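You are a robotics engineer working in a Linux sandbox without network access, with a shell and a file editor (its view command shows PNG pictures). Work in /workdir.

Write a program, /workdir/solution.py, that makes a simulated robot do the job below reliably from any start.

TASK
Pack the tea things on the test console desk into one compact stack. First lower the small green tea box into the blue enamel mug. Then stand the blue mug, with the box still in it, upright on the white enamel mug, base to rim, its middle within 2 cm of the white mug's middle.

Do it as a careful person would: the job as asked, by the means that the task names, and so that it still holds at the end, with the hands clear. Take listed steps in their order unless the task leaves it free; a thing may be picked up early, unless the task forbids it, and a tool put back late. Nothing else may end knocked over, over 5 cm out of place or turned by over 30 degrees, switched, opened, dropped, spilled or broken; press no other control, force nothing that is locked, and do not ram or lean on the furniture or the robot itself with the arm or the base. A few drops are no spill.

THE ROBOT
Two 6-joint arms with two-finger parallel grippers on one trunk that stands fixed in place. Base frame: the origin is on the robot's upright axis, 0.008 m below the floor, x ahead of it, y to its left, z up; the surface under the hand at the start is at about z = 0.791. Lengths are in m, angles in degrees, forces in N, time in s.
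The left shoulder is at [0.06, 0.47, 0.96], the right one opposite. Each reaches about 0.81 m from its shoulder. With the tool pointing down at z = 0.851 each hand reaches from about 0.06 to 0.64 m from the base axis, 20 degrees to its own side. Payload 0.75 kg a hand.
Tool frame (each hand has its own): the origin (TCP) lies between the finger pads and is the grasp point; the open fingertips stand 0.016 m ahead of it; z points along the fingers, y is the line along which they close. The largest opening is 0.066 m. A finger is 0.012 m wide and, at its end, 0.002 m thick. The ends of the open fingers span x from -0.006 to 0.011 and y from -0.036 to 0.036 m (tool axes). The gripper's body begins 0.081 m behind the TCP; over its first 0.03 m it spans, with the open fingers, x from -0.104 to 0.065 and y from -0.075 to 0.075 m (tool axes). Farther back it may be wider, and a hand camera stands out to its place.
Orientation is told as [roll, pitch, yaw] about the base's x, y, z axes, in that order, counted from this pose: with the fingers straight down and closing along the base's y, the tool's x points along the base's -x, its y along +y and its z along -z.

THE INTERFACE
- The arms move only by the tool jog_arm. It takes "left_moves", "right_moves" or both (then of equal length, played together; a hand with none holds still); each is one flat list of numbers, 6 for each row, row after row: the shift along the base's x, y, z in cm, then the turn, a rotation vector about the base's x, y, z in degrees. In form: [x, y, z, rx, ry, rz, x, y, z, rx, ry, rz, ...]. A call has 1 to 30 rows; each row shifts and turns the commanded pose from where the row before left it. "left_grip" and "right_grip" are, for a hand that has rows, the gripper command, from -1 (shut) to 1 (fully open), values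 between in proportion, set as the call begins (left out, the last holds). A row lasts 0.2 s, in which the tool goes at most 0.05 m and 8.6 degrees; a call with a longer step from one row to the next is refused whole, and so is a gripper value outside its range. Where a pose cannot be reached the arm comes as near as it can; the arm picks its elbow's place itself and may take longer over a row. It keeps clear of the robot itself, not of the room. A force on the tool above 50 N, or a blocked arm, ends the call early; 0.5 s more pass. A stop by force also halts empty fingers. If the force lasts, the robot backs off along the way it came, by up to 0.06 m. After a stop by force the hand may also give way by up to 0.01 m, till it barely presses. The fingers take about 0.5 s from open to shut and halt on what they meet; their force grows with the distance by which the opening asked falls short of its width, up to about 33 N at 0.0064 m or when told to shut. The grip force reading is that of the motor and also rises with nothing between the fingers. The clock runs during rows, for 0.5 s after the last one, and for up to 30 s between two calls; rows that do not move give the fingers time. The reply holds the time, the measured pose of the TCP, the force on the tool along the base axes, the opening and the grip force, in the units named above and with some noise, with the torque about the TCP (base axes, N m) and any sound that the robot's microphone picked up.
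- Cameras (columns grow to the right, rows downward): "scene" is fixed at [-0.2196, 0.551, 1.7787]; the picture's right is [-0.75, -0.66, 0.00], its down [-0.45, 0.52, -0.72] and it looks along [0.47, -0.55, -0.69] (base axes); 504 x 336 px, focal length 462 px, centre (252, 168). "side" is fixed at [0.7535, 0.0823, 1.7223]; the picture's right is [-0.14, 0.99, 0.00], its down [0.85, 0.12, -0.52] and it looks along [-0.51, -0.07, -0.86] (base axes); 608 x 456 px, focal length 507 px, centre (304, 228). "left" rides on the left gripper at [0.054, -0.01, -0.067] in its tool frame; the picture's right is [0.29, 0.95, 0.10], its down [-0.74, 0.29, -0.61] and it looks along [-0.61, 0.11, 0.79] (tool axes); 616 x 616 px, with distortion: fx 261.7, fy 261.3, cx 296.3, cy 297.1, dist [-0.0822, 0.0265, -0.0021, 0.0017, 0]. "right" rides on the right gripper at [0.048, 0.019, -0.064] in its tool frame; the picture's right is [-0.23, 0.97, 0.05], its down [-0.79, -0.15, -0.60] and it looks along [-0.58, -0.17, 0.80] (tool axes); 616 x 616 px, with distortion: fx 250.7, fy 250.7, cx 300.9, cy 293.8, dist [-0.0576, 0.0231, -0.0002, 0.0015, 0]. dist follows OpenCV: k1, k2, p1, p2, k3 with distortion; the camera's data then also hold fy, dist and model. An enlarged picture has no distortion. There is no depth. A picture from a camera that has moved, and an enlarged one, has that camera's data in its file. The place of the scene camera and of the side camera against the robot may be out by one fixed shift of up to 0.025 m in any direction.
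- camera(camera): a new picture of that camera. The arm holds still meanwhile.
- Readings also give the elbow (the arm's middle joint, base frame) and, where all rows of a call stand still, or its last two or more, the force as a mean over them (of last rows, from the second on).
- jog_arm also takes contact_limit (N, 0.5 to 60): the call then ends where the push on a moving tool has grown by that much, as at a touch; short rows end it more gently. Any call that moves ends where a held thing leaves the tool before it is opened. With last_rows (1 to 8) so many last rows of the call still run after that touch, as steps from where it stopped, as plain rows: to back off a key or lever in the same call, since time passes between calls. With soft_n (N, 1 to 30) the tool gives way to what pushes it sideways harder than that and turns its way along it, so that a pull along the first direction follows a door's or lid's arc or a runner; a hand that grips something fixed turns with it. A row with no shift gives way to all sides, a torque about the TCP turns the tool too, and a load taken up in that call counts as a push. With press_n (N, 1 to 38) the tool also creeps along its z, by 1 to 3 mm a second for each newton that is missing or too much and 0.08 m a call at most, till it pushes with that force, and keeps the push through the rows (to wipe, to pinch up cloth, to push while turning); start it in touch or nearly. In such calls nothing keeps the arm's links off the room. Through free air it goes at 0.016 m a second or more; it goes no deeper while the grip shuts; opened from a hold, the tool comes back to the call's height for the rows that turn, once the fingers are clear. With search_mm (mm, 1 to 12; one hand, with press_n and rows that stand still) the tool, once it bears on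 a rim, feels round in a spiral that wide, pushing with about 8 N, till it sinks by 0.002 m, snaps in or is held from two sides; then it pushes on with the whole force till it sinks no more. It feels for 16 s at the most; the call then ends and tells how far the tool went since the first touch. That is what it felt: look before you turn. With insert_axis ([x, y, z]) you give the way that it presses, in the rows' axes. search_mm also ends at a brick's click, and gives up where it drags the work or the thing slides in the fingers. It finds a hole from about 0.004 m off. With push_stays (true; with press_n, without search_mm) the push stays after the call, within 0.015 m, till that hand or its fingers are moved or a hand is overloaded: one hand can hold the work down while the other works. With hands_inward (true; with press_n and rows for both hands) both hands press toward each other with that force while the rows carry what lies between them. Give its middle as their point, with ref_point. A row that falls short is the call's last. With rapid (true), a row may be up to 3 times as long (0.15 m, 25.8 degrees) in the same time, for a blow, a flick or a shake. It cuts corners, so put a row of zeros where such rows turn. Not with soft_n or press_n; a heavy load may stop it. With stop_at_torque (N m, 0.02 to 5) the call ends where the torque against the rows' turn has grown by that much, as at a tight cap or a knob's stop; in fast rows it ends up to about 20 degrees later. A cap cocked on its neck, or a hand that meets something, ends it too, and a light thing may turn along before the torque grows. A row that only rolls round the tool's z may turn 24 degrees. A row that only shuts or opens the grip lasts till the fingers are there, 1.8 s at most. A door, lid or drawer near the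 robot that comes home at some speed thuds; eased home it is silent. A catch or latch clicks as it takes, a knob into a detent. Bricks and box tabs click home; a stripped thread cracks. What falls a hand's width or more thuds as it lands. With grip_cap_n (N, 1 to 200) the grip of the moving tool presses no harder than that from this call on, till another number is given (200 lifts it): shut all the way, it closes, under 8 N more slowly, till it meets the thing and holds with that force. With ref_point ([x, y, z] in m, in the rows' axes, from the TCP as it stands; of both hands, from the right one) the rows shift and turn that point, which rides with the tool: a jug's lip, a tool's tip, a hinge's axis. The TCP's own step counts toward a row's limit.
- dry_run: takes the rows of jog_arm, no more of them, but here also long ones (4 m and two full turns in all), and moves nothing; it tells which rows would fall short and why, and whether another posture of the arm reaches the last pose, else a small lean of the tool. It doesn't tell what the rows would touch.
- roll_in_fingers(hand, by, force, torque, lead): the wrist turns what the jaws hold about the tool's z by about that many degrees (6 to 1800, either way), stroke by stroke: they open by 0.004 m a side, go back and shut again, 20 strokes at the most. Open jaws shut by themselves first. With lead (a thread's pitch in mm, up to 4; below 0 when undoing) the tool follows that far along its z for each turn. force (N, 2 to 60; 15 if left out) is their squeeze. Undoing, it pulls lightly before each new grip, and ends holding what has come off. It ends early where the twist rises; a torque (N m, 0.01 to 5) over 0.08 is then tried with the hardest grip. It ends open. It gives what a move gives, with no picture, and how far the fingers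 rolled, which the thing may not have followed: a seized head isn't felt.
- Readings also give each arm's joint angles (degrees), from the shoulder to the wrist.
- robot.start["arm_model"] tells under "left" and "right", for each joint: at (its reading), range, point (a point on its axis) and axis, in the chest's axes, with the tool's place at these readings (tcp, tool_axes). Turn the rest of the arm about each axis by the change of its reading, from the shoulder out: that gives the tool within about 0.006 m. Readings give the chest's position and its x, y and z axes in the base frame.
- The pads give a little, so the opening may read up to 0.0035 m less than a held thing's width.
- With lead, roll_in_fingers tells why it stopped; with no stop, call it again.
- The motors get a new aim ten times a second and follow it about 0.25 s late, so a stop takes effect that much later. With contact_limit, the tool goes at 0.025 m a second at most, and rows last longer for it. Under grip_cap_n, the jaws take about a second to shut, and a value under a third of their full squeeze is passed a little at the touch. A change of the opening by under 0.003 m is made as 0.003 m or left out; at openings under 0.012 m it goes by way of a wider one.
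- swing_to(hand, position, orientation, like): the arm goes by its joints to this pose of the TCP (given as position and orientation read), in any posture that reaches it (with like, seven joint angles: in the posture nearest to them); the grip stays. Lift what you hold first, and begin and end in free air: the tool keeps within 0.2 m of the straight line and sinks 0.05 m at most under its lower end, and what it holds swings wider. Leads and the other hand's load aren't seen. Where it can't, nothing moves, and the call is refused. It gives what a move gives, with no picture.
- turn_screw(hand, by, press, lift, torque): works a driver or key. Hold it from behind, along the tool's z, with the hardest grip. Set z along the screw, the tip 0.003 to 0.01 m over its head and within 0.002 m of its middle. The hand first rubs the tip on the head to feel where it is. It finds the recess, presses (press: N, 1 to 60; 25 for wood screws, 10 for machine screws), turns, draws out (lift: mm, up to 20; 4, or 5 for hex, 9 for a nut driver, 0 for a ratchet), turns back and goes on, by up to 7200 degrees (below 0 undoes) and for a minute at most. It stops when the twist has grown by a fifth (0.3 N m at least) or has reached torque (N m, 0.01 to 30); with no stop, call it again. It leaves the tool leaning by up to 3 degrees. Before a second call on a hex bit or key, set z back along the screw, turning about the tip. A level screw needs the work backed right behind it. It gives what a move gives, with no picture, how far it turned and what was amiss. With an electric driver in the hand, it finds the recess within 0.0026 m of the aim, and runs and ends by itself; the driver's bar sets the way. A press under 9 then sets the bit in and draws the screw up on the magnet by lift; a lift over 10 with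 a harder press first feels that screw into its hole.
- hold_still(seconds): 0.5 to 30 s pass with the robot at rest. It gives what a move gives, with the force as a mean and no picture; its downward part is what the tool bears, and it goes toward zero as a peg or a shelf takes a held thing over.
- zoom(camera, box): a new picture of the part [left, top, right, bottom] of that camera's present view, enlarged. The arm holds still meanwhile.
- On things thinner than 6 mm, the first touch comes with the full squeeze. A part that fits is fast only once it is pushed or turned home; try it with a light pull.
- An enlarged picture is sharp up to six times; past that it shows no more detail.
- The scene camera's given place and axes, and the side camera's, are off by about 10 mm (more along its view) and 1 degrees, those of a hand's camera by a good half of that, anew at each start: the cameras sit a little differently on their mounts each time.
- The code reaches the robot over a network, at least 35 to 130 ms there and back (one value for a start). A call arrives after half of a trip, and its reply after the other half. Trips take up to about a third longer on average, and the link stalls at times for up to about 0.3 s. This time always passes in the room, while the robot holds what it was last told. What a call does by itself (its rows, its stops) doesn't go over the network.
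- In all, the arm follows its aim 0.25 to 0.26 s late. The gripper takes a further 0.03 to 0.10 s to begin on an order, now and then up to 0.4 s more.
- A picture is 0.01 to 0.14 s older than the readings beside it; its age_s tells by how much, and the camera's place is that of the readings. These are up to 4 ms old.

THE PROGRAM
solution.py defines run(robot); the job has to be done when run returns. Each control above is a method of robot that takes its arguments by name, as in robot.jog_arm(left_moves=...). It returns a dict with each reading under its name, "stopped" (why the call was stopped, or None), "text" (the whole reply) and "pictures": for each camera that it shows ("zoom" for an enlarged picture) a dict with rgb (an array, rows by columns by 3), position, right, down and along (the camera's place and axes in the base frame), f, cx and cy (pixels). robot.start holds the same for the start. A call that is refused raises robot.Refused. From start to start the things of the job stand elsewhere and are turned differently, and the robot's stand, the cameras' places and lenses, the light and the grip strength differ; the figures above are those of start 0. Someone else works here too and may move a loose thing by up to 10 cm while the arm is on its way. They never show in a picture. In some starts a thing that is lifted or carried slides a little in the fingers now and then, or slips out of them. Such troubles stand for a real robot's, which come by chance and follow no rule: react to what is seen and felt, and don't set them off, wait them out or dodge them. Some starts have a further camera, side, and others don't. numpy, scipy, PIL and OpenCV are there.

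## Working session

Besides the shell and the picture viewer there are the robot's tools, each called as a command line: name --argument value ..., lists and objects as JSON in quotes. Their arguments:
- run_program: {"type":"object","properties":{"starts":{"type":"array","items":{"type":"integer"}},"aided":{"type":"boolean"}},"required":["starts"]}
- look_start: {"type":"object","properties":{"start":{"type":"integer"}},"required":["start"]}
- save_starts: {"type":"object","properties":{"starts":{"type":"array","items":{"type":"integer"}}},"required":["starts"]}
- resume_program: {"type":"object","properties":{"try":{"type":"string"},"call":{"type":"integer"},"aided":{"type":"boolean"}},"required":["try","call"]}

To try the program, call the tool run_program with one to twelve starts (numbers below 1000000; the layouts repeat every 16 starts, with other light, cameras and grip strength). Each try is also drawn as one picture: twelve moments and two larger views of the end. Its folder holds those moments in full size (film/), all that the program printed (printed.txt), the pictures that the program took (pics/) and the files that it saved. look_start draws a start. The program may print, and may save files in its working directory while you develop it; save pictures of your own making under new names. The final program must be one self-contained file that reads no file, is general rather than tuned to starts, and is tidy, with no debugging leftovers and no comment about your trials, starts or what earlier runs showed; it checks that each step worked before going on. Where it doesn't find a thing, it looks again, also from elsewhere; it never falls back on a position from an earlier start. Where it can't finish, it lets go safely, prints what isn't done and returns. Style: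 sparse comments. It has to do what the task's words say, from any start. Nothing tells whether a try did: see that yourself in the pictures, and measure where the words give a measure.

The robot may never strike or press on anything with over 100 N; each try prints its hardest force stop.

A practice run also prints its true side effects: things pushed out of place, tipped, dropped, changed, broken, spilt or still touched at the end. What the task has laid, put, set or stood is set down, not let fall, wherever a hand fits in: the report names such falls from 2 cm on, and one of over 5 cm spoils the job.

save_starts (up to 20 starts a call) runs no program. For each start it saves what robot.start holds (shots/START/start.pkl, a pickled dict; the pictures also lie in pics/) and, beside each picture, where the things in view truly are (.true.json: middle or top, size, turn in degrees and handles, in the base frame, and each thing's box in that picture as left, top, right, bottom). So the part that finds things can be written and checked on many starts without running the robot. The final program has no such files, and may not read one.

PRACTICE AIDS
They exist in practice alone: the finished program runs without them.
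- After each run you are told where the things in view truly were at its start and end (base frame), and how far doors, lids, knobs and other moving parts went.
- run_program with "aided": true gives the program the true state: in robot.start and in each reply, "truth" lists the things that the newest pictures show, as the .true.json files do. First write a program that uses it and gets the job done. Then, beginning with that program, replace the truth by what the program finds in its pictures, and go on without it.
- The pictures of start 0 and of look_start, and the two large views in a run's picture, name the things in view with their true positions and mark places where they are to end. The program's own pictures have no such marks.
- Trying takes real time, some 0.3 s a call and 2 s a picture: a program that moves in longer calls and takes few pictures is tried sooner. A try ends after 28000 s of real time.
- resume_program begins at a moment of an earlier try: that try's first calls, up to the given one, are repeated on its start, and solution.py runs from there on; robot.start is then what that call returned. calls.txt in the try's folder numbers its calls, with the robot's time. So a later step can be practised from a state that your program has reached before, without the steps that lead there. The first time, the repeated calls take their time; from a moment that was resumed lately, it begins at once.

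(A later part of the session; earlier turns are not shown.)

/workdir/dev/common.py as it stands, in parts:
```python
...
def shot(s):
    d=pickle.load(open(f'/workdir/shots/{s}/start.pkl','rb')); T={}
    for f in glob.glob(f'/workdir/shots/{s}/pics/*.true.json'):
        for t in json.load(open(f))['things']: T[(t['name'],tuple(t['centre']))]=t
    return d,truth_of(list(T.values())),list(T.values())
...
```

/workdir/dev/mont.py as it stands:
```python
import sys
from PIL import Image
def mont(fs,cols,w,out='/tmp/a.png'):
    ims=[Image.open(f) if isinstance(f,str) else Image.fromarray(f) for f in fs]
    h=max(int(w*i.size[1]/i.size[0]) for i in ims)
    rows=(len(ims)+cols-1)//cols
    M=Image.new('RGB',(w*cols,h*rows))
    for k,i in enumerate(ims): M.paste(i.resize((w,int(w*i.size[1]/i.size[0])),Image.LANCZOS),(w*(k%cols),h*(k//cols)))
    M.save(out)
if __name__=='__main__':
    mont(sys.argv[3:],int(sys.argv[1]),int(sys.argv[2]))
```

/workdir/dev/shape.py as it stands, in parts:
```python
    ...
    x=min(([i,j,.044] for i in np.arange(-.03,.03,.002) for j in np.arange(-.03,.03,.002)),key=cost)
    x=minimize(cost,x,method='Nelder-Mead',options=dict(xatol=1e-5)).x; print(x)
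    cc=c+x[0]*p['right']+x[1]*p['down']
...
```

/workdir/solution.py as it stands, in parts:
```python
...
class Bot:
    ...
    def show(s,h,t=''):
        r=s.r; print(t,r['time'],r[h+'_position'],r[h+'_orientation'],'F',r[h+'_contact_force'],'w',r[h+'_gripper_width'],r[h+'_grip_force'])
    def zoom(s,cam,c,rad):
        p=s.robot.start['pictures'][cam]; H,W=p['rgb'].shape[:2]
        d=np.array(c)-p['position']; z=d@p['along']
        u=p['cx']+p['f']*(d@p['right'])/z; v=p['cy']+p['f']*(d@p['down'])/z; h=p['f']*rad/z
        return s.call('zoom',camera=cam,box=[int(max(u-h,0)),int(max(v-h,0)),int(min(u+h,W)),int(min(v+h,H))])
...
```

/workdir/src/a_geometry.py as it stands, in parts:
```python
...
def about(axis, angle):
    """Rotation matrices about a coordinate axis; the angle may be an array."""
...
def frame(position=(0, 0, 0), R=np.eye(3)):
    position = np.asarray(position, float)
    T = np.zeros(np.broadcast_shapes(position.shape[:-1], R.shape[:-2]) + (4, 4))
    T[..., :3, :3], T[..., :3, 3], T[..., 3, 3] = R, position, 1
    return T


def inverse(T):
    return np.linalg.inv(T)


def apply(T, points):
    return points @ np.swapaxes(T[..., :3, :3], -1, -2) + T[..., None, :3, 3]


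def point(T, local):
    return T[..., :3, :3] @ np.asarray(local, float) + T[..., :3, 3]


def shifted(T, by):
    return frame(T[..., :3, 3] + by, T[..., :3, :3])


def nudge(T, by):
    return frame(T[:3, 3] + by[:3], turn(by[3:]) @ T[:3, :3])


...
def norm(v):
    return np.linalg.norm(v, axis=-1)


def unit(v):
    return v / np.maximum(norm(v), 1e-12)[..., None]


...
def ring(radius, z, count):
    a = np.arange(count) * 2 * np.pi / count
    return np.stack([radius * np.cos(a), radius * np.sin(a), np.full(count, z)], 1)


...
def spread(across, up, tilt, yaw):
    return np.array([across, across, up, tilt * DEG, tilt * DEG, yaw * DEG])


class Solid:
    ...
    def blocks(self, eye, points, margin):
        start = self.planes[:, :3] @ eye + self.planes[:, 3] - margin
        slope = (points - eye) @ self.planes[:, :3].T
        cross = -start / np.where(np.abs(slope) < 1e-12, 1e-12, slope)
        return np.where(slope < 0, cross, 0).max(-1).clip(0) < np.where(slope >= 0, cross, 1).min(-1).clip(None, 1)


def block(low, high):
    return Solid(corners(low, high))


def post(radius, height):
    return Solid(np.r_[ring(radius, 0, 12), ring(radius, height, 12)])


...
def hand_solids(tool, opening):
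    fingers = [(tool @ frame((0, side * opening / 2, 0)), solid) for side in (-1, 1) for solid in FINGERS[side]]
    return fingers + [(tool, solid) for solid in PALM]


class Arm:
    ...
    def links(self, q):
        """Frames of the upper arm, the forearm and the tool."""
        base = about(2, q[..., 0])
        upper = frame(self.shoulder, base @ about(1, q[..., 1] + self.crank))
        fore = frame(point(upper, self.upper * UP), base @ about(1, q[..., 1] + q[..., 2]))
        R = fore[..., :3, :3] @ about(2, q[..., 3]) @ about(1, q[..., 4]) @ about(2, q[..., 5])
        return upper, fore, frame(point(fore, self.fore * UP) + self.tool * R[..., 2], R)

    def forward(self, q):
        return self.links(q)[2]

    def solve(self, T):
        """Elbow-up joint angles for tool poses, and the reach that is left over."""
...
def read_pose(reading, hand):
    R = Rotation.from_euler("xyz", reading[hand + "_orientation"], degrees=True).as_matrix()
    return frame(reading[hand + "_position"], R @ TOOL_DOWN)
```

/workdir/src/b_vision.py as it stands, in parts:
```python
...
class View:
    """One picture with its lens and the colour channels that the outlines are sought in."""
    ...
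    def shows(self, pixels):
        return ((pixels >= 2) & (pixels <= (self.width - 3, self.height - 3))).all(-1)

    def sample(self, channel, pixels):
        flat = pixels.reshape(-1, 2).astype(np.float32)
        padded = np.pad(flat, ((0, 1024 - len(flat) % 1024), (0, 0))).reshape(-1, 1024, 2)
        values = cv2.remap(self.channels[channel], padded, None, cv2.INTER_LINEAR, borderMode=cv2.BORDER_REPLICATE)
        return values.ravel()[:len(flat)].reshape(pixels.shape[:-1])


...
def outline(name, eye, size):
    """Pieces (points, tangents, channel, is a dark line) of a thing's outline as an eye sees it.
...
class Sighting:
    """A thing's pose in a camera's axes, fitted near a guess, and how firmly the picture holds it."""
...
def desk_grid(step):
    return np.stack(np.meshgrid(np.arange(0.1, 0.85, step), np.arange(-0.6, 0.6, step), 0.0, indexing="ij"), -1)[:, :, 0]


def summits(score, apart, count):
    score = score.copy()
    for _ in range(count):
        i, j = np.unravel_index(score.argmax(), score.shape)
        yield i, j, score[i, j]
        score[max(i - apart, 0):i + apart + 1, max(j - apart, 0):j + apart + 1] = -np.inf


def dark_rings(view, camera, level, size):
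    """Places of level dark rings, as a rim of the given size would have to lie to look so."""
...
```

```bash
cd /workdir/dev; cat > lag.py <<'E'
from common import *
np.set_printoptions(precision=2)
for f in ('002_start4','004_start0','004_start3','004_start9','004_start14'):
    L=pickle.load(open(f'../runs/{f}/log.pkl','rb')); start=L[0][2]
    for h in HANDS:
        arm=Arm(h,start); cmd=read_pose(start,h); q0=arm.solve(cmd)[0]; D=[]
        for n,k,r in L:
            if n=='jog_arm' and h+'_moves' in k:
                for row in np.reshape(k[h+'_moves'],(-1,6)): cmd=nudge(cmd,row*([.01]*3+[DEG]*3))
                T=read_pose(r,h); q=arm.solve(T)[0]; J=np.stack([gap(arm.forward(q+1e-5*e),T)/1e-5 for e in np.eye(6)],1)
                tq=J.T@np.r_[r[h+'_contact_force'],r[h+'_ft_torque']]
                D.append(((q-q0)/DEG,(arm.solve(cmd)[0]-q)/DEG,tq)); q0=q
                if (f=='002_start4' and h=='left' and len(D)<14) or (f=='004_start14' and h=='right' and len(D)<12): print('   moved',D[-1][0],'lag',D[-1][1],'tq',tq.round(1))
        D=np.array(D)
        if len(D)<10: continue
        up=[np.median(D[D[:,0,j]>.2,1,j]) for j in range(6)]; dn=[np.median(D[D[:,0,j]<-.2,1,j]) for j in range(6)]
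        print(f,h,'up',np.array(up),'down',np.array(dn),'slope',np.array([np.polyfit(D[:,2,j],D[:,1,j],1)[0] for j in range(6)]))
E
python3 lag.py 2>/dev/null
```

```text
   moved [0. 0. 0. 0. 0. 0.] lag [0. 0. 0. 0. 0. 0.] tq [ 0.8  0.3  0.1  0.4 -0.   0.1]
   moved [-0.    0.01  3.91 -0.03 -3.5   0.  ] lag [ 0.   -0.57  0.59  0.03 -0.45  0.  ] tq [ 0.  -0.4 -3.9 -0.1 -2.2  0. ]
   moved [-0.01  0.    4.04 -0.02 -3.76  0.  ] lag [ 0.01 -0.85  0.71  0.05 -0.56  0.  ] tq [-0.2 -0.7 -4.6 -0.2 -2.4  0. ]
   moved [ 0.   -0.01 -2.82 -0.01  2.97 -0.  ] lag [ 0.01 -0.56 -0.63  0.06  0.34  0.  ] tq [0.5 2.1 2.6 0.2 0.2 0. ]
   moved [ 0.05 -0.03 -4.42 -0.03  3.81  0.03] lag [-0.05  0.03 -0.72  0.09  0.48 -0.03] tq [-0.2  1.7  3.9 -0.2  1.4  0. ]
   moved [ 0.07 -0.03 -0.67  0.11  0.21  0.08] lag [ 0.26  0.45 -0.5  -0.02  0.34  0.26] tq [-0.4  1.3  4.3 -0.3  1.9 -0. ]
   moved [ 0.28  0.18 -0.38  0.01  0.06  0.28] lag [ 0.35  0.66 -0.58 -0.02  0.34  0.35] tq [-0.5  1.   4.9 -0.4  2.6  0. ]
   moved [ 0.36  0.37 -0.59 -0.07  0.14  0.45] lag [ 0.35  0.68 -0.46  0.05  0.27  0.26] tq [-0.2  1.4  4.9 -0.2  2.3 -0. ]
   moved [ 0.34  0.31 -0.13 -0.01 -0.04  0.24] lag [ 0.37  0.77 -0.8   0.06  0.38  0.38] tq [-0.4  1.1  5.  -0.3  2.8  0. ]
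   moved [ 0.    0.   -0.02 -0.    0.02 -0.  ] lag [ 0.01  0.37 -0.3   0.05  0.29  0.02] tq [0.1 0.7 2.4 0.  1.  0. ]
   moved [-0.27  0.03 -0.04 -0.    0.01 -0.27] lag [-0.09 -0.06  0.2   0.05  0.21 -0.08] tq [ 0.4 -0.7 -1.6  0.2 -0.9  0.1]
   moved [-0.36  0.01  0.34  0.05  0.01 -0.25] lag [-0.1  -0.45  0.32 -0.    0.13 -0.2 ] tq [ 0.6 -0.4 -3.3  0.3 -2.2  0. ]
   moved [-0.37  0.    0.37 -0.03  0.05 -0.47] lag [-0.1  -0.84  0.4   0.03  0.02 -0.1 ] tq [ 0.  -0.5 -4.2 -0.  -2.7  0. ]
002_start4 left up [ 0.35  0.73  0.5  -0.05  0.34  0.35] down [-0.1    nan -0.58  0.2  -0.51 -0.1 ] slope [-0.19  0.43 -0.12 -0.07  0.08 -1.58]
004_start0 left up [ 0.12  0.88  0.23 -0.23  0.41  0.24] down [ 0.09 -1.08 -1.23  0.09 -0.19  0.21] slope [-0.01  0.3  -0.15  0.24  0.1  -2.52]
004_start0 right up [-0.23 -0.18  0.84  1.47 -0.52 -0.45] down [-0.55 -1.75  0.39  0.93 -1.69 -1.35] slope [-0.18  0.22 -0.06  0.97 -0.05  0.69]
004_start3 left up [0.15 0.98 0.07 0.07 0.23 0.07] down [-0.23 -1.18 -1.19  0.14  0.04  0.  ] slope [-0.12  0.19 -0.15  0.34  0.12  1.78]
004_start3 right up [ 0.16  1.02  0.15  0.05 -0.08  0.31] down [-0.05 -1.   -0.93 -0.35 -0.48 -0.1 ] slope [-0.09  0.13 -0.14  0.43  0.06  2.99]
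004_start9 left up [-0.01  0.95  0.03 -0.46  0.46 -0.19] down [-0.15 -1.13 -1.28 -0.06 -0.06  0.09] slope [-0.1   0.02 -0.12  0.56  0.06 -4.77]
004_start9 right up [ 0.21  0.97  0.05 -0.11  0.31  0.19] down [ 0.18 -0.9  -1.17 -0.38 -0.28  0.04] slope [ 0.1   0.18 -0.18 -0.04  0.11  2.67]
004_start14 left up [ 0.56 -0.12  1.2  -0.91 -1.12  1.36] down [ 0.37 -1.94  1.07 -1.58 -1.6   0.31] slope [-0.04 -0.05 -0.02 -0.69 -0.03  4.02]
   moved [-38.49 -25.54  22.97   0.83   2.24 -45.45] lag [ 0.71 -0.86  1.2  -0.77 -0.58  0.25] tq [ 0.2 -0.4 -4.5  0.1 -3.1  0. ]
   moved [-12.9   -8.68   7.64   0.48   0.82 -15.4 ] lag [ 1.02 -0.98  1.62 -1.22 -0.85  0.59] tq [ 0.1 -0.3 -4.5  0.1 -2.9  0. ]
   moved [ 32.36   9.76   6.18 -10.48 -34.03  71.06] lag [ 0.23  0.9   0.13 -0.01 -0.3   0.31] tq [-0.5 -2.1 -2.  -0.3  0.   0. ]
   moved [ 25.54   8.6    4.07  -7.69 -26.54  56.62] lag [-0.33  0.94  0.13  1.51 -1.34 -1.34] tq [-0.2 -2.8 -3.2 -0.3 -0.7  0. ]
   moved [ -1.61   0.01   5.75   8.72  -7.07 -13.56] lag [-0.82 -0.12  0.07  2.38 -0.88 -2.7 ] tq [ 0.6 -0.3 -3.7 -0.1 -1.8 -0.1]
   moved [ -0.74  18.06 -37.91   6.17  35.57 -55.77] lag [-0.04  0.98 -1.3  -0.14  0.46 -0.11] tq [-0.6  2.5  6.4 -0.1  3.7  0. ]
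   moved [ 0.05  0.06 -0.12 -0.13  0.08 -0.03] lag [-0.09  0.92 -1.19 -0.01  0.38 -0.08] tq [0.6 2.4 6.5 0.3 3.8 0.1]
   moved [-15.5  -16.78  33.68  16.15 -31.95 -28.44] lag [ 0.15 -0.76 -0.08 -0.73 -0.28  0.64] tq [-0.3  0.1 -4.6  0.3 -2.4  0. ]
   moved [-2.49 -3.35  5.92  2.89 -5.45 -4.84] lag [ 0.1  -0.47 -0.22 -1.09 -0.28  0.9 ] tq [ 0.2  0.3 -4.3  0.4 -2.1  0. ]
   moved [ 13.4   19.98 -42.73 -16.44  40.58   6.06] lag [ 0.51  0.5  -0.58 -0.96  0.08  0.61] tq [-0.5  2.   6.1 -0.1  3.8  0. ]
   moved [  7.6   11.09 -22.76  -8.96  21.39   3.35] lag [ 0.35  0.62 -0.93 -1.08  0.59  0.6 ] tq [-1.2  3.4  6.9  0.1  4.8 -0.1]
004_start14 right up [ 0.23  0.9   0.13 -0.35  0.15  0.38] down [ 0.08 -0.83 -0.93 -0.56 -0.2   0.31] slope [-0.06  0.16 -0.14 -0.54  0.08  1.22]
```

```bash
cd /workdir; cat > src/c_world.py <<'E'
# ---------------------------------------------------------------- the estimate of the scene

ON_DESK = spread(0.02, 0.0002, 0.1, 0.1)
PLAY = np.array([0.0007] * 3 + [0.25 * DEG] * 3)
FLASK = post(FLASK_RADIUS, FLASK_HEIGHT)


class World:
    """Kalman filter over the things' poses and size and the errors of the cameras and arms."""

    def __init__(self, start):
        self.reading = start
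        self.arms = {hand: Arm(hand, start) for hand in HANDS}
        self.mounts = {hand: inverse(read_pose(start, hand)) @ View(hand, start["pictures"][hand]).given for hand in HANDS}
        self.slots, self.things, self.flasks = {}, {}, []
        self.x, self.P = np.zeros(0), np.zeros((0, 0))
        self.renew("desk", [0.07, 0.006, 0.025])
        for camera in start["pictures"]:
            self.renew(camera, spread(0.005, 0.005, 0.6, 0.6) if camera in HANDS else spread(0.018, 0.018, 1.0, 1.0))
        for hand in HANDS:
            self.renew(hand + " joints", np.array([1.4, 0.9, 0.9, 3.0, 3.0, 3.0, 0.4, 0.7]) * DEG)
            self.renew(hand + " play", PLAY)

    def renew(self, key, sigma):
        if key not in self.slots:
            self.slots[key] = np.arange(len(sigma)) + len(self.x)
            self.x, self.P = np.pad(self.x, (0, len(sigma))), np.pad(self.P, (0, len(sigma)))
        slot = self.slots[key]
        self.x[slot] = self.P[slot] = self.P[:, slot] = 0
        self.loosen(key, sigma)

    def loosen(self, key, sigma):
        self.P[self.slots[key], self.slots[key]] += np.square(sigma)

    def value(self, key):
        return self.x[self.slots[key]]

    def put(self, name, pose, sigma, holder="desk"):
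        self.things[name] = holder, inverse(self.base(holder)) @ pose
        self.renew(name, sigma)

    def size(self, name="mug"):
        return 0.96 + self.x[0] + self.x[1] * (name == "box")

    def desk(self):
        return DESK_HEIGHT * self.size() + self.x[2]

    def joint_error(self, hand, q):
        error = self.value(hand + " joints")
        return error[:6] + (0, error[6] * np.sin(q[1]), 0, 0, error[7] * np.sin(q[1] + q[2] + q[4]), 0)

    def tool(self, hand, read=None):
        """Where the tool truly is."""
        read = read_pose(self.reading, hand) if read is None else read
        arm = self.arms[hand]
        q = arm.solve(read)[0]
        true, model = arm.forward(np.array([q + self.joint_error(hand, q), q]))
        return nudge(true @ inverse(model) @ read, self.value(hand + " play"))

    def base(self, holder):
        return self.tool(holder) if holder in HANDS else frame(self.desk() * UP)

    def pose(self, name):
        holder, anchor = self.things[name]
        return self.base(holder) @ nudge(anchor, self.value(name))

    def camera(self, view):
        if view.camera not in HANDS:
            return nudge(view.given, self.value(view.camera))
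        mount = self.mounts[view.camera]
        return self.tool(view.camera, view.given @ inverse(mount)) @ nudge(mount, self.value(view.camera))

    def opening(self, hand):
        return self.reading[hand + "_gripper_width"]

    def expect(self, view, name):
        """A thing's pose in the camera's axes, and its size."""
        if name == "fingers":
            return inverse(nudge(self.mounts[view.camera], self.value(view.camera))), self.opening(view.camera)
        return inverse(self.camera(view)) @ self.pose(name), self.size(name)

    def linearise(self, view, name, function):
        keys = [view.camera]
        if name != "fingers":
            hands = {view.camera, self.things[name][0]}.intersection(HANDS)
            keys += ["desk", name] + [hand + part for hand in hands for part in (" joints", " play")]
        value, slopes = function(*self.expect(view, name)), np.zeros((6, len(self.x)))
        for i in np.concatenate([self.slots[key] for key in keys]):
            self.x[i] += 1e-6
            slopes[:, i] = (function(*self.expect(view, name)) - value) / 1e-6
            self.x[i] -= 1e-6
        return value, slopes

    def robot_solids(self, hand):
        tool, arm = self.tool(hand), self.arms[hand]
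        upper, fore, _ = arm.links(arm.solve(tool)[0])
        return hand_solids(tool, self.opening(hand)) + [(upper, LINK), (fore, LINK)]

    def hider(self, view, name):
        """A test of which points, in the camera's axes, lie behind something other than the thing."""
        camera, size = self.camera(view), self.size()
        others = {other: self.pose(other) for other in self.things if other != name}
        solids = [(np.eye(4), STAND)] + [(frame(foot), FLASK) for foot in self.flasks]
        if name != "fingers":
            solids += self.robot_solids("left") + self.robot_solids("right")
            solids += [(self.tool(hand), HAND_CAMERA) for hand in HANDS if hand != view.camera]
        if "box" in others:
            solids.append((others.pop("box"), block(-BOX_HALF * size, BOX_HALF * size)))
        solids = [(inverse(pose) @ camera, solid) for pose, solid in solids]
        mugs = [inverse(pose) @ camera for pose in others.values()]

        def hidden(points):
            out = np.zeros(len(points), bool)
            for T, solid in solids:
                out |= solid.blocks(T[:3, 3], apply(T, points), 0.0015)
            for T in mugs:
                eye, rays = T[:3, 3], apply(T, points) - T[:3, 3]
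                a, b = norm(rays[:, :2]) ** 2 + 1e-12, rays[:, :2] @ eye[:2]
                for radius in (WALL_OUTER * size - 0.001, RIM_RADIUS * size + 0.002):
                    root = b * b - a * (eye[:2] @ eye[:2] - radius ** 2)
                    for sign in (-1, 1):
                        share = (-b + sign * np.sqrt(np.abs(root))) / a
                        z = eye[2] + share * rays[:, 2]
                        out |= (root > 0) & (share > 0) & (share < 1) & (z > 0.004) & (z < MUG_HEIGHT * size + 0.003)
            return out

        return hidden

    def sight(self, view, name):
        pose, size = self.expect(view, name)
        _, slopes = self.linearise(view, name, lambda T, s: gap(frame(T[:3, 3] * size / s, T[:3, :3]), pose))
        covariance = slopes @ self.P @ slopes.T + np.diag(spread(0.001, 0.001, 0.5, 0.5) ** 2)
        return Sighting(view, name, pose, size, covariance, self.hider(view, name))

    def absorb(self, sightings):
        """Update the estimate; returns the sightings that agree with it."""
        sightings = [s for s in sightings if s.good]
        before, root = self.x.copy(), np.linalg.cholesky(self.P)
        while sightings:
            z = np.zeros(len(before))
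            for _ in range(3):
                misfits, slopes = map(np.concatenate, zip(*[self.linearise(s.view, s.name, s.misfit) for s in sightings]))
                A = slopes @ root
                target, weights = A @ z - misfits, np.ones(len(misfits))
                for _ in range(8):
                    information = A.T @ (A * weights[:, None]) + np.eye(len(z))
                    z = np.linalg.solve(information, A.T @ (weights * target))
                    errors = ((A @ z - target).reshape(-1, 6) ** 2).sum(1)
                    weights = np.repeat(0.6 / (1 + errors / 15), 6)
                step = before + root @ z - self.x
                self.x += step
                if np.abs(step).max() < 0.01:
                    break
            if errors.max() < 200:
                half = root @ np.linalg.cholesky(inverse(information))
                self.P = half @ half.T
                break
            del sightings[errors.argmax()]
            self.x = before.copy()
        return sightings

    def observe(self, views, names):
        """Fit the things near where they are expected; returns the sightings that hold."""
        pairs = [(view, name) for view in views for name in names]
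        held = self.absorb([self.sight(*pair) for pair in pairs])
        if held:
            done = [(s.view, s.name) for s in held]
            held += self.absorb([self.sight(*pair) for pair in pairs if pair not in done])
        return held


# ---------------------------------------------------------------- finding things afresh

def wall_colour(sighting):
    """Which mug a rim belongs to, or None where too little of its outside shows."""
    view, pose, size = sighting.view, sighting.pose, sighting.size
    wall = np.concatenate([ring(WALL_OUTER * size, z * size, 36) for z in (0.02, 0.035, 0.05)])
    facing = (unit(wall * (1, 1, 0)) * unit(inverse(pose)[:3, 3] - wall)).sum(1) > 0.2
    pixels = view.pixels(apply(pose, wall[facing]))
    pixels = pixels[view.shows(pixels)]
    if len(pixels) < 8:
        return None
    if view.sample("blue", pixels).mean() > 0.55:
        return "blue"
    plain = (view.sample("grey", pixels) > 0.55) & (view.sample("blue", pixels) < 0.4)
    return "white" if plain.mean() > 0.6 else None


def rim_sightings(world, view, name):
    """All mug rims in a picture, each with the place of that mug's foot."""
    camera, size = world.camera(view), world.size()
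    eye, level = camera[:3, 3], world.desk() + RIM_LEVEL * size
    hidden = world.hider(view, name)
    for centre in dark_rings(view, camera, level, size):
        guess = inverse(camera) @ frame(centre - RIM_LEVEL * size * UP)
        ray = point(guess, RIM_LEVEL * size * UP)
        covariance = np.diag(spread(0.002, 0.002, 2.5, 2.5) ** 2)
        covariance[:3, :3] += np.outer(ray, ray) * 0.03 ** 2
        lever = np.eye(6)
        lever[:3, 3:] = np.cross(np.eye(3), guess[:3, 3] - ray).T
        sighting = Sighting(view, "mug", guess, size, lever @ covariance @ lever.T, hidden)
        if sighting.good and sighting.matched > 35:
            ray = point(camera @ sighting.pose, RIM_LEVEL * size * UP) - eye
            growth = eye[2] / (level - ray[2])
            if abs(growth - 1) < 0.18:
                yield sighting, np.r_[(eye + growth * ray)[:2], world.desk()]


def find_mugs(world, views, names):
    for name in names:
        world.things.pop(name, None)
    rims = [(s, foot, wall_colour(s)) for view in views for s, foot in rim_sightings(world, view, "mug")]
    for name in names:
        def group(place):
            return [(s, colour) for s, foot, colour in rims if norm(foot - place) < 0.07 and colour in (name, None)]

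        taken = [world.pose(other)[:3, 3] for other in ("blue", "white") if other in world.things]
        places = [foot for _, foot, colour in rims if colour == name and all(norm(foot - t) > 0.06 for t in taken)]
        if places:
            place = max(places, key=lambda p: sum(s.matched * s.share ** 2 for s, _ in group(p)))
            world.put(name, frame(place), ON_DESK * (2, 2, 1, 1, 1, 1))
            for sighting, _ in group(place):
                sighting.name = name
            if not world.absorb([s for s, _ in group(place)]):
                del world.things[name]


def colour_votes(world, views, channel, heights):
    """How well at least two cameras agree that a colour stands over each place of the desk."""
    grid, score = desk_grid(0.004), 0
    for height in heights:
        pixels = [view.pixels(apply(inverse(world.camera(view)), grid + (world.desk() + height) * UP)) for view in views]
        votes = np.array([view.sample(channel, p) * view.shows(p) for view, p in zip(views, pixels)])
        score = score + (votes.sum(0) - 0.8 * votes.max(0)) / len(heights)
    return [(grid[i, j] + world.desk() * UP, value) for i, j, value in summits(cv2.GaussianBlur(score, (0, 0), 3), 18, 3)]


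def find_box(world, views):
    world.things.pop("box", None)
    size = world.size("box")
    cameras = [inverse(world.camera(view)) for view in views]
    for view in views:
        colours = view.channels
        behind = np.maximum(colours["blue"], colours["dark"] > 0.5)
        view.channels["area"] = np.cumsum(colours["carton"] - (1 - colours["carton"]) * (1 - 0.7 * behind), 1, np.float32)

    def uncovered(pose):
        total = 0
        for view, camera in zip(views, cameras):
            T = camera @ pose
            pixels = view.pixels(apply(T, outline("box", inverse(T)[:3, 3], size)[0][0]))
            pixels = pixels.clip(0, (view.width - 1, view.height - 1))
            rise = (np.roll(pixels[:, 1], -1) - np.roll(pixels[:, 1], 1)) / 2
            total -= view.sample("area", pixels) @ rise * abs(T[2, 3]) ** 3 / norm(T[:3, 3]) / view.focal[0] ** 2
        return 1e4 * total

    def improve(pose, axes):
        basis = np.diag([0.008] * 3 + [12 * DEG] * 3)[axes]
        best = minimize(lambda d: uncovered(nudge(pose, d @ basis)), np.zeros(len(axes)), method="Nelder-Mead",
                        options={"initial_simplex": np.eye(len(axes) + 1)[:, 1:], "xatol": 0.1, "fatol": 0.2})
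        return nudge(pose, best.x @ basis)

    for foot, votes in colour_votes(world, views, "green", (0.012, 0.03, 0.05, 0.07)):
        if votes < 0.08:
            break
        poses = []
        for face in (np.eye(3), about(0, np.pi / 2), about(1, np.pi / 2)):
            centre = foot + np.abs(face[2]) @ BOX_HALF * size * UP
            turned = sorted((frame(centre, about(2, yaw) @ face) for yaw in np.arange(8) * np.pi / 8), key=uncovered)
            poses += [improve(pose, [0, 1, 5]) for pose in turned[:2]]
        poses.sort(key=uncovered)
        for level in (True, False):
            if level:
                world.put("box", poses[0], spread(0.004, 0.001, 0.3, 5))
            else:
                world.put("box", min((improve(pose, list(range(6))) for pose in poses), key=uncovered), spread(0.004, 0.004, 5, 5))
            sightings = [world.sight(view, "box") for view in views]
            if sum(s.matched for s in sightings if s.good) > 0.6 * sum(s.expected for s in sightings) and world.absorb(sightings):
                return
        del world.things["box"]


E
cat > src/d_motion.py <<'E'
# ---------------------------------------------------------------- moving and looking

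FRICTION = np.array([0.15, 0.95, 0.55, 0.1, 0.25, 0.1]) * DEG
LOOKOUTS = np.array([[-45, -45, 130, 0, 65, 0], [-25, -35, 112, 0, 78, -25], [-62, -25, 100, 0, 85, 10]]) * DEG


class Setback(Exception):
    """A step did not go as planned."""


class Body:
    """The robot's arms and cameras, worked through the estimate of the scene."""

    def __init__(self, robot):
        self.robot, self.world = robot, World(robot.start)
        self.whole = {camera: View(camera, picture) for camera, picture in robot.start["pictures"].items()}
        self.command = {hand: read_pose(robot.start, hand) for hand in HANDS}
        self.lag = {hand: np.array([-FRICTION, FRICTION]) for hand in HANDS}

    def joints(self, hand):
        return self.world.arms[hand].solve(read_pose(self.world.reading, hand))[0]

    def note(self, hand, reading):
        before = self.joints(hand)
        self.world.reading = reading
        travel = min(1.0, np.abs(self.joints(hand) - before).max() / (30 * DEG))
        self.world.loosen(hand + " joints", np.array([0.05, 0.05, 0.1, 0.3, 0.3, 0.2, 0, 0]) * DEG * np.sqrt(travel))
        self.world.loosen(hand + " play", PLAY * np.sqrt(0.1 + travel))

    def jog(self, hand, poses, **options):
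        rows = []
        for pose in poses:
            step = gap(pose, self.command[hand])
            parts = int(max(norm(step[:3]) / 0.045, norm(step[3:]) / (8 * DEG))) + 1
            rows += [np.r_[step[:3] * 100, step[3:] / DEG] / parts] * parts
            self.command[hand] = pose
        for first in range(0, len(rows), 30):
            reply = self.robot.jog_arm(**{hand + "_moves": np.ravel(rows[first:first + 30]).tolist()}, **options)
            self.note(hand, reply)
            if reply["stopped"]:
                self.command[hand] = read_pose(reply, hand)
                raise Setback(reply["stopped"])

    def follow(self, hand, path):
        """Go along joint readings, leading each joint by the lag that its friction causes."""
        lag, start = self.lag[hand], self.joints(hand)
        senses, trail = [], start
        for q in path:
            trail = np.clip(trail, q - 0.06 * DEG, q + 0.06 * DEG)
            senses.append((q - trail) / (0.06 * DEG))
        aims = np.array(path) + lag.mean(0) + np.array(senses) * (lag[1] - lag[0]) / 2
        self.jog(hand, self.world.arms[hand].forward(np.r_[aims, aims[-1:], aims[-1:]]))
        end = self.joints(hand)
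        for j in np.flatnonzero(np.abs(senses[-1]) > 0.99):
            side = int(senses[-1][j] > 0)
            short = np.clip(path[-1][j] - end[j], -0.7 * DEG, 0.7 * DEG)
            lag[side, j] += 0.8 * short
            lag[1 - side, j] += 0.3 * short
        lag[:] = lag.mean(0) + np.outer((-0.5, 0.5), np.clip(lag[1] - lag[0], 0.6 * FRICTION, 3.5 * FRICTION))

    def joints_for(self, hand, poses):
        """The joint readings at which the tool truly has these poses."""
        play = self.world.value(hand + " play")
        q, spare = self.world.arms[hand].solve(np.array([nudge(pose, -play) for pose in poses]))
        if spare.min() < 0.002:
            raise Setback("a place is out of reach")
        return np.array([each - self.world.joint_error(hand, each) for each in q])

    def line(self, hand, target, step=0.02):
        start = self.world.tool(hand)
        way = gap(target, start)
        count = int(max(norm(way[:3]), 0.2 * norm(way[3:])) / step) + 1
        self.follow(hand, self.joints_for(hand, [nudge(start, way * (k + 1) / count) for k in range(count)]))

    def sweep(self, hand, *goals):
        path = [self.joints(hand)]
        for goal in goals:
            count = int(np.max(np.abs(goal - path[-1]) / (np.array([3.5, 4, 5, 7, 6, 8]) * DEG))) + 1
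            path += list(np.linspace(path[-1], goal, count + 1)[1:])
        self.follow(hand, path[1:])

    def settle(self, hand, target, tolerance=0.0012):
        for _ in range(5):
            error = gap(target, self.world.tool(hand))
            if norm(error[:3]) + 0.05 * norm(error[3:]) < tolerance:
                break
            self.line(hand, target)

    def anchor(self, hand):
        """Give the arm an absolute command where it stands, so that its command is known."""
        pose = self.world.arms[hand].forward(self.joints(hand) + self.lag[hand].mean(0))
        angles = Rotation.from_matrix(pose[:3, :3] @ TOOL_DOWN).as_euler("xyz", degrees=True)
        try:
            self.note(hand, self.robot.swing_to(hand=hand, position=pose[:3, 3].tolist(), orientation=angles.tolist(),
                                                like=list(self.world.reading[hand + "_joint angles"])))
        except self.robot.Refused:
            return
        self.command[hand] = pose

    def grip(self, hand, opening, force=200):
        order = float(np.clip(2 * opening / FULL_OPENING - 1, -1, 1))
        self.jog(hand, [self.command[hand]] * 6, grip_cap_n=force, **{hand + "_grip": order})

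    def lookout(self, hand, which=0):
        return LOOKOUTS[which] * np.where([1, 0, 0, 1, 0, 1], SIDE[hand], 1)

    def picture(self, camera):
        self.whole[camera] = View(camera, self.robot.camera(camera=camera)["pictures"][camera])
        return self.whole[camera]

    def close_up(self, camera, names):
        """An enlarged picture of the things, or None where this camera has them out of view."""
        world, whole = self.world, self.whole[camera]
        if camera in HANDS:
            eye = world.tool(camera) @ nudge(world.mounts[camera], world.value(camera))
        else:
            eye = world.camera(whole)
        hulls = [apply(inverse(eye) @ world.pose(name), BOX_VERTICES * 1.3 if name == "box" else
                       np.r_[ring(0.06, 0, 12), ring(0.085, 0.075, 12), ring(0.06, 0.1, 12)]) for name in names]
        pixels = [p for p in map(whole.pixels, hulls) if whole.shows(p).mean() > 0.25]
        if not pixels:
            return None
        limit = np.array([whole.width, whole.height])
        pixels = np.concatenate(pixels).clip(0, limit)
        share = max((np.ptp(pixels, axis=0) / limit).max(), 1 / 6)
        if share > 0.7:
            return self.picture(camera)
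        corner = np.clip((pixels.min(0) + pixels.max(0) - share * limit) / 2, 0, (1 - share) * limit)
        box = [int(v) for v in np.r_[corner, corner + share * limit]]
        return View(camera, self.robot.zoom(camera=camera, box=box)["pictures"]["zoom"])

    def close_ups(self, names):
        return [view for view in (self.close_up(camera, names) for camera in self.whole) if view]


E
cat > dev/logger.py <<'E'


# ======== development only
import pickle as _pk, time as _time, traceback as _tb
class _Log:
    def __init__(s, robot):
        s.robot, s.start, s.Refused = robot, robot.start, robot.Refused; s.log=[('start',{},robot.start)]
    def __getattr__(s, n):
        def f(**k):
            try: r = getattr(s.robot, n)(**k)
            except s.robot.Refused as e:
                dbg('REFUSED', n, e); s.log.append((n,k,str(e))); raise
            s.log.append((n, k, {**r,'pictures':{c:{a:b for a,b in p.items() if a!='rgb'} for c,p in r['pictures'].items()}}))
            if r.get('stopped'): dbg('STOPPED', r['stopped'])
            for key in r:
                if 'sound' in key or 'heard' in key: dbg('SOUND', key, r[key])
            return r
        return f
_F=[]
def dbg(*a):
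    if not _F: _F.append(open('dbg.txt','w')); np.set_printoptions(precision=1,suppress=True,linewidth=200)
    print(*a,file=_F[0],flush=True)
MM=np.array([1000]*3+[1/DEG]*3)
_run=run
def run(robot):
    L=_Log(robot); t=_time.time(); c=_time.process_time()
    try: _run(L)
    finally:
        dbg('real',round(_time.time()-t),'cpu',round(_time.process_time()-c)); _pk.dump(L.log,open('log.pkl','wb'))
E
cat > dev/exp1.py <<'E'
def run(robot):
    body=Body(robot); world=body.world
    for hand in HANDS:
        body.line(hand,shifted(world.tool(hand),0.04*UP))
        body.sweep(hand,body.lookout(hand)); body.anchor(hand)
        dbg(hand,(body.joints(hand)-body.lookout(hand))/DEG)
    views=[body.picture(c) for c in list(body.whole)]
    world.observe([v for v in views if v.camera in HANDS],['fingers'])
    find_mugs(world,views,['blue','white']); find_box(world,views)
    for n in list(world.things):
        S=world.observe(body.close_ups([n]),[n]); dbg(n,[(s.view.camera,s.matched,s.expected) for s in S])
    for n in world.things: dbg(n,world.pose(n)[:3,3]*1000)
    dbg(world.size(),world.desk())
E
cat src/*.py dev/exp1.py dev/logger.py > solution.py; cat runs/002_start4/calls.txt | sed -n '1,8p;22,28p'
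```

```text
1 0.1 s zoom
2 0.2 s zoom
3 0.3 s zoom
4 0.3 s zoom
5 0.4 s zoom
6 0.5 s dry_run
7 0.5 s dry_run
8 0.6 s dry_run
22 13.2 s hold_still
23 14.3 s jog_arm
24 14.4 s camera
25 14.4 s camera
26 15.8 s jog_arm
27 15.9 s camera
28 15.9 s camera
```

run_program --starts '[1,2]' --aided true

```text
start 1: the program ran to its end; ended at 19 s after 22 calls; force stops 0; side effects: none; picture: runs/005_start1/film.png
truly, at the start (base frame, m): small tea box middle [0.56, 0.062, 0.85], turned -93.0 degrees; enamel mug middle [0.406, 0.116, 0.848], turned -49.0 degrees; enamel mug middle [0.344, -0.174, 0.848], turned -79.0 degrees; lid middle [0.591, 0.323, 0.989], turned -116.0 degrees; glass tea flask middle [0.591, 0.323, 0.903], turned -116.0 degrees; keyboard middle [0.537, -0.233, 0.818], turned -94.0 degrees
truly, at the end (base frame, m):

start 2: the program ran to its end; ended at 15 s after 18 calls; force stops 0; side effects: none; picture: runs/005_start2/film.png
truly, at the start (base frame, m): small tea box middle [0.459, 0.099, 0.744], turned 169.0 degrees; enamel mug middle [0.267, 0.041, 0.742], turned -53.0 degrees; enamel mug middle [0.268, -0.205, 0.742], turned 19.0 degrees; lid middle [0.419, 0.261, 0.879], turned -125.0 degrees; glass tea flask middle [0.419, 0.261, 0.797], turned -125.0 degrees; keyboard middle [0.43, -0.233, 0.717], turned -86.0 degrees; test console line selector middle [0.583, -0.327, 0.818], turned to 60.0 degrees (shut 0.0, open 120.0)
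truly, at the end (base frame, m): small tea box middle [0.459, 0.099, 0.744], turned 169.0 degrees; enamel mug middle [0.267, 0.041, 0.742], turned -53.0 degrees; enamel mug middle [0.268, -0.205, 0.742], turned 19.0 degrees; lid middle [0.419, 0.261, 0.879], turned -125.0 degrees; glass tea flask middle [0.419, 0.261, 0.797], turned -125.0 degrees; tied red test lead middle [0.3, -0.508, 0.711], turned -61.0 degrees; keyboard middle [0.43, -0.233, 0.717], turned -86.0 degrees; test console line selector middle [0.583, -0.327, 0.818], turned to 60.0 degrees (shut 0.0, open 120.0)
truly, parts that move: test console line selector turns from 0 (shut) to 120 (open) degrees: 60 at the start, 60 to 60 on the way, 60 at the end
```

```bash
cd /workdir; cat runs/005_start?/dbg.txt; cd dev; python3 -c "
from common import *
for s in (1,2):
    t=shot(s)[1]; print({n:(t[n][:3,3]*1000).round(1) for n in ('blue','white','box')},t['size'])
"; cd ..; python3 dev/mont.py 4 400 $(for s in 1 2; do ls runs/005_start$s/pics/*.png | grep -v 000_ | grep -v zoom; done)
```

```text
left [ 1.7 -0.8 -0.1 -1.7  0.6  2.1]
right [-2.4 -0.9 -0.1  2.8  1.  -3.1]
blue [('scene', 102, 119), ('left', 98, 136), ('side', 107, 136)]
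white [('right', 81, 90)]
box []
blue [398.1 129.8 810.9]
white [ 353.6 -164.6  766.7]
box [565.5  63.2 853.8]
1.0350722382242827 0.8109812281330953
real 28 cpu 3
left [ 1.3 -0.7 -0.4 -1.8  0.6  2.1]
right [-2.7 -0.7 -0.6  2.8  1.1 -3.4]
blue [('scene', 73, 83), ('right', 106, 128), ('left', 99, 123), ('side', 109, 111)]
box [('scene', 100, 104), ('right', 99, 103), ('left', 101, 104), ('side', 60, 60)]
blue [261.   52.7 697. ]
box [462.9 101.2 738.1]
0.9046188717839176 0.6970262684135204
real 24 cpu 2
{'blue': array([395.3, 128.3, 805.1]), 'white': array([ 340.9, -158. ,  805.1]), 'box': array([560.,  62., 850.])} 1.0187667560321716
{'blue': array([258.4,  52.4, 704.3]), 'white': array([ 254.5, -209.7,  704.3]), 'box': array([459.,  99., 744.])} 0.8947721179624666
```

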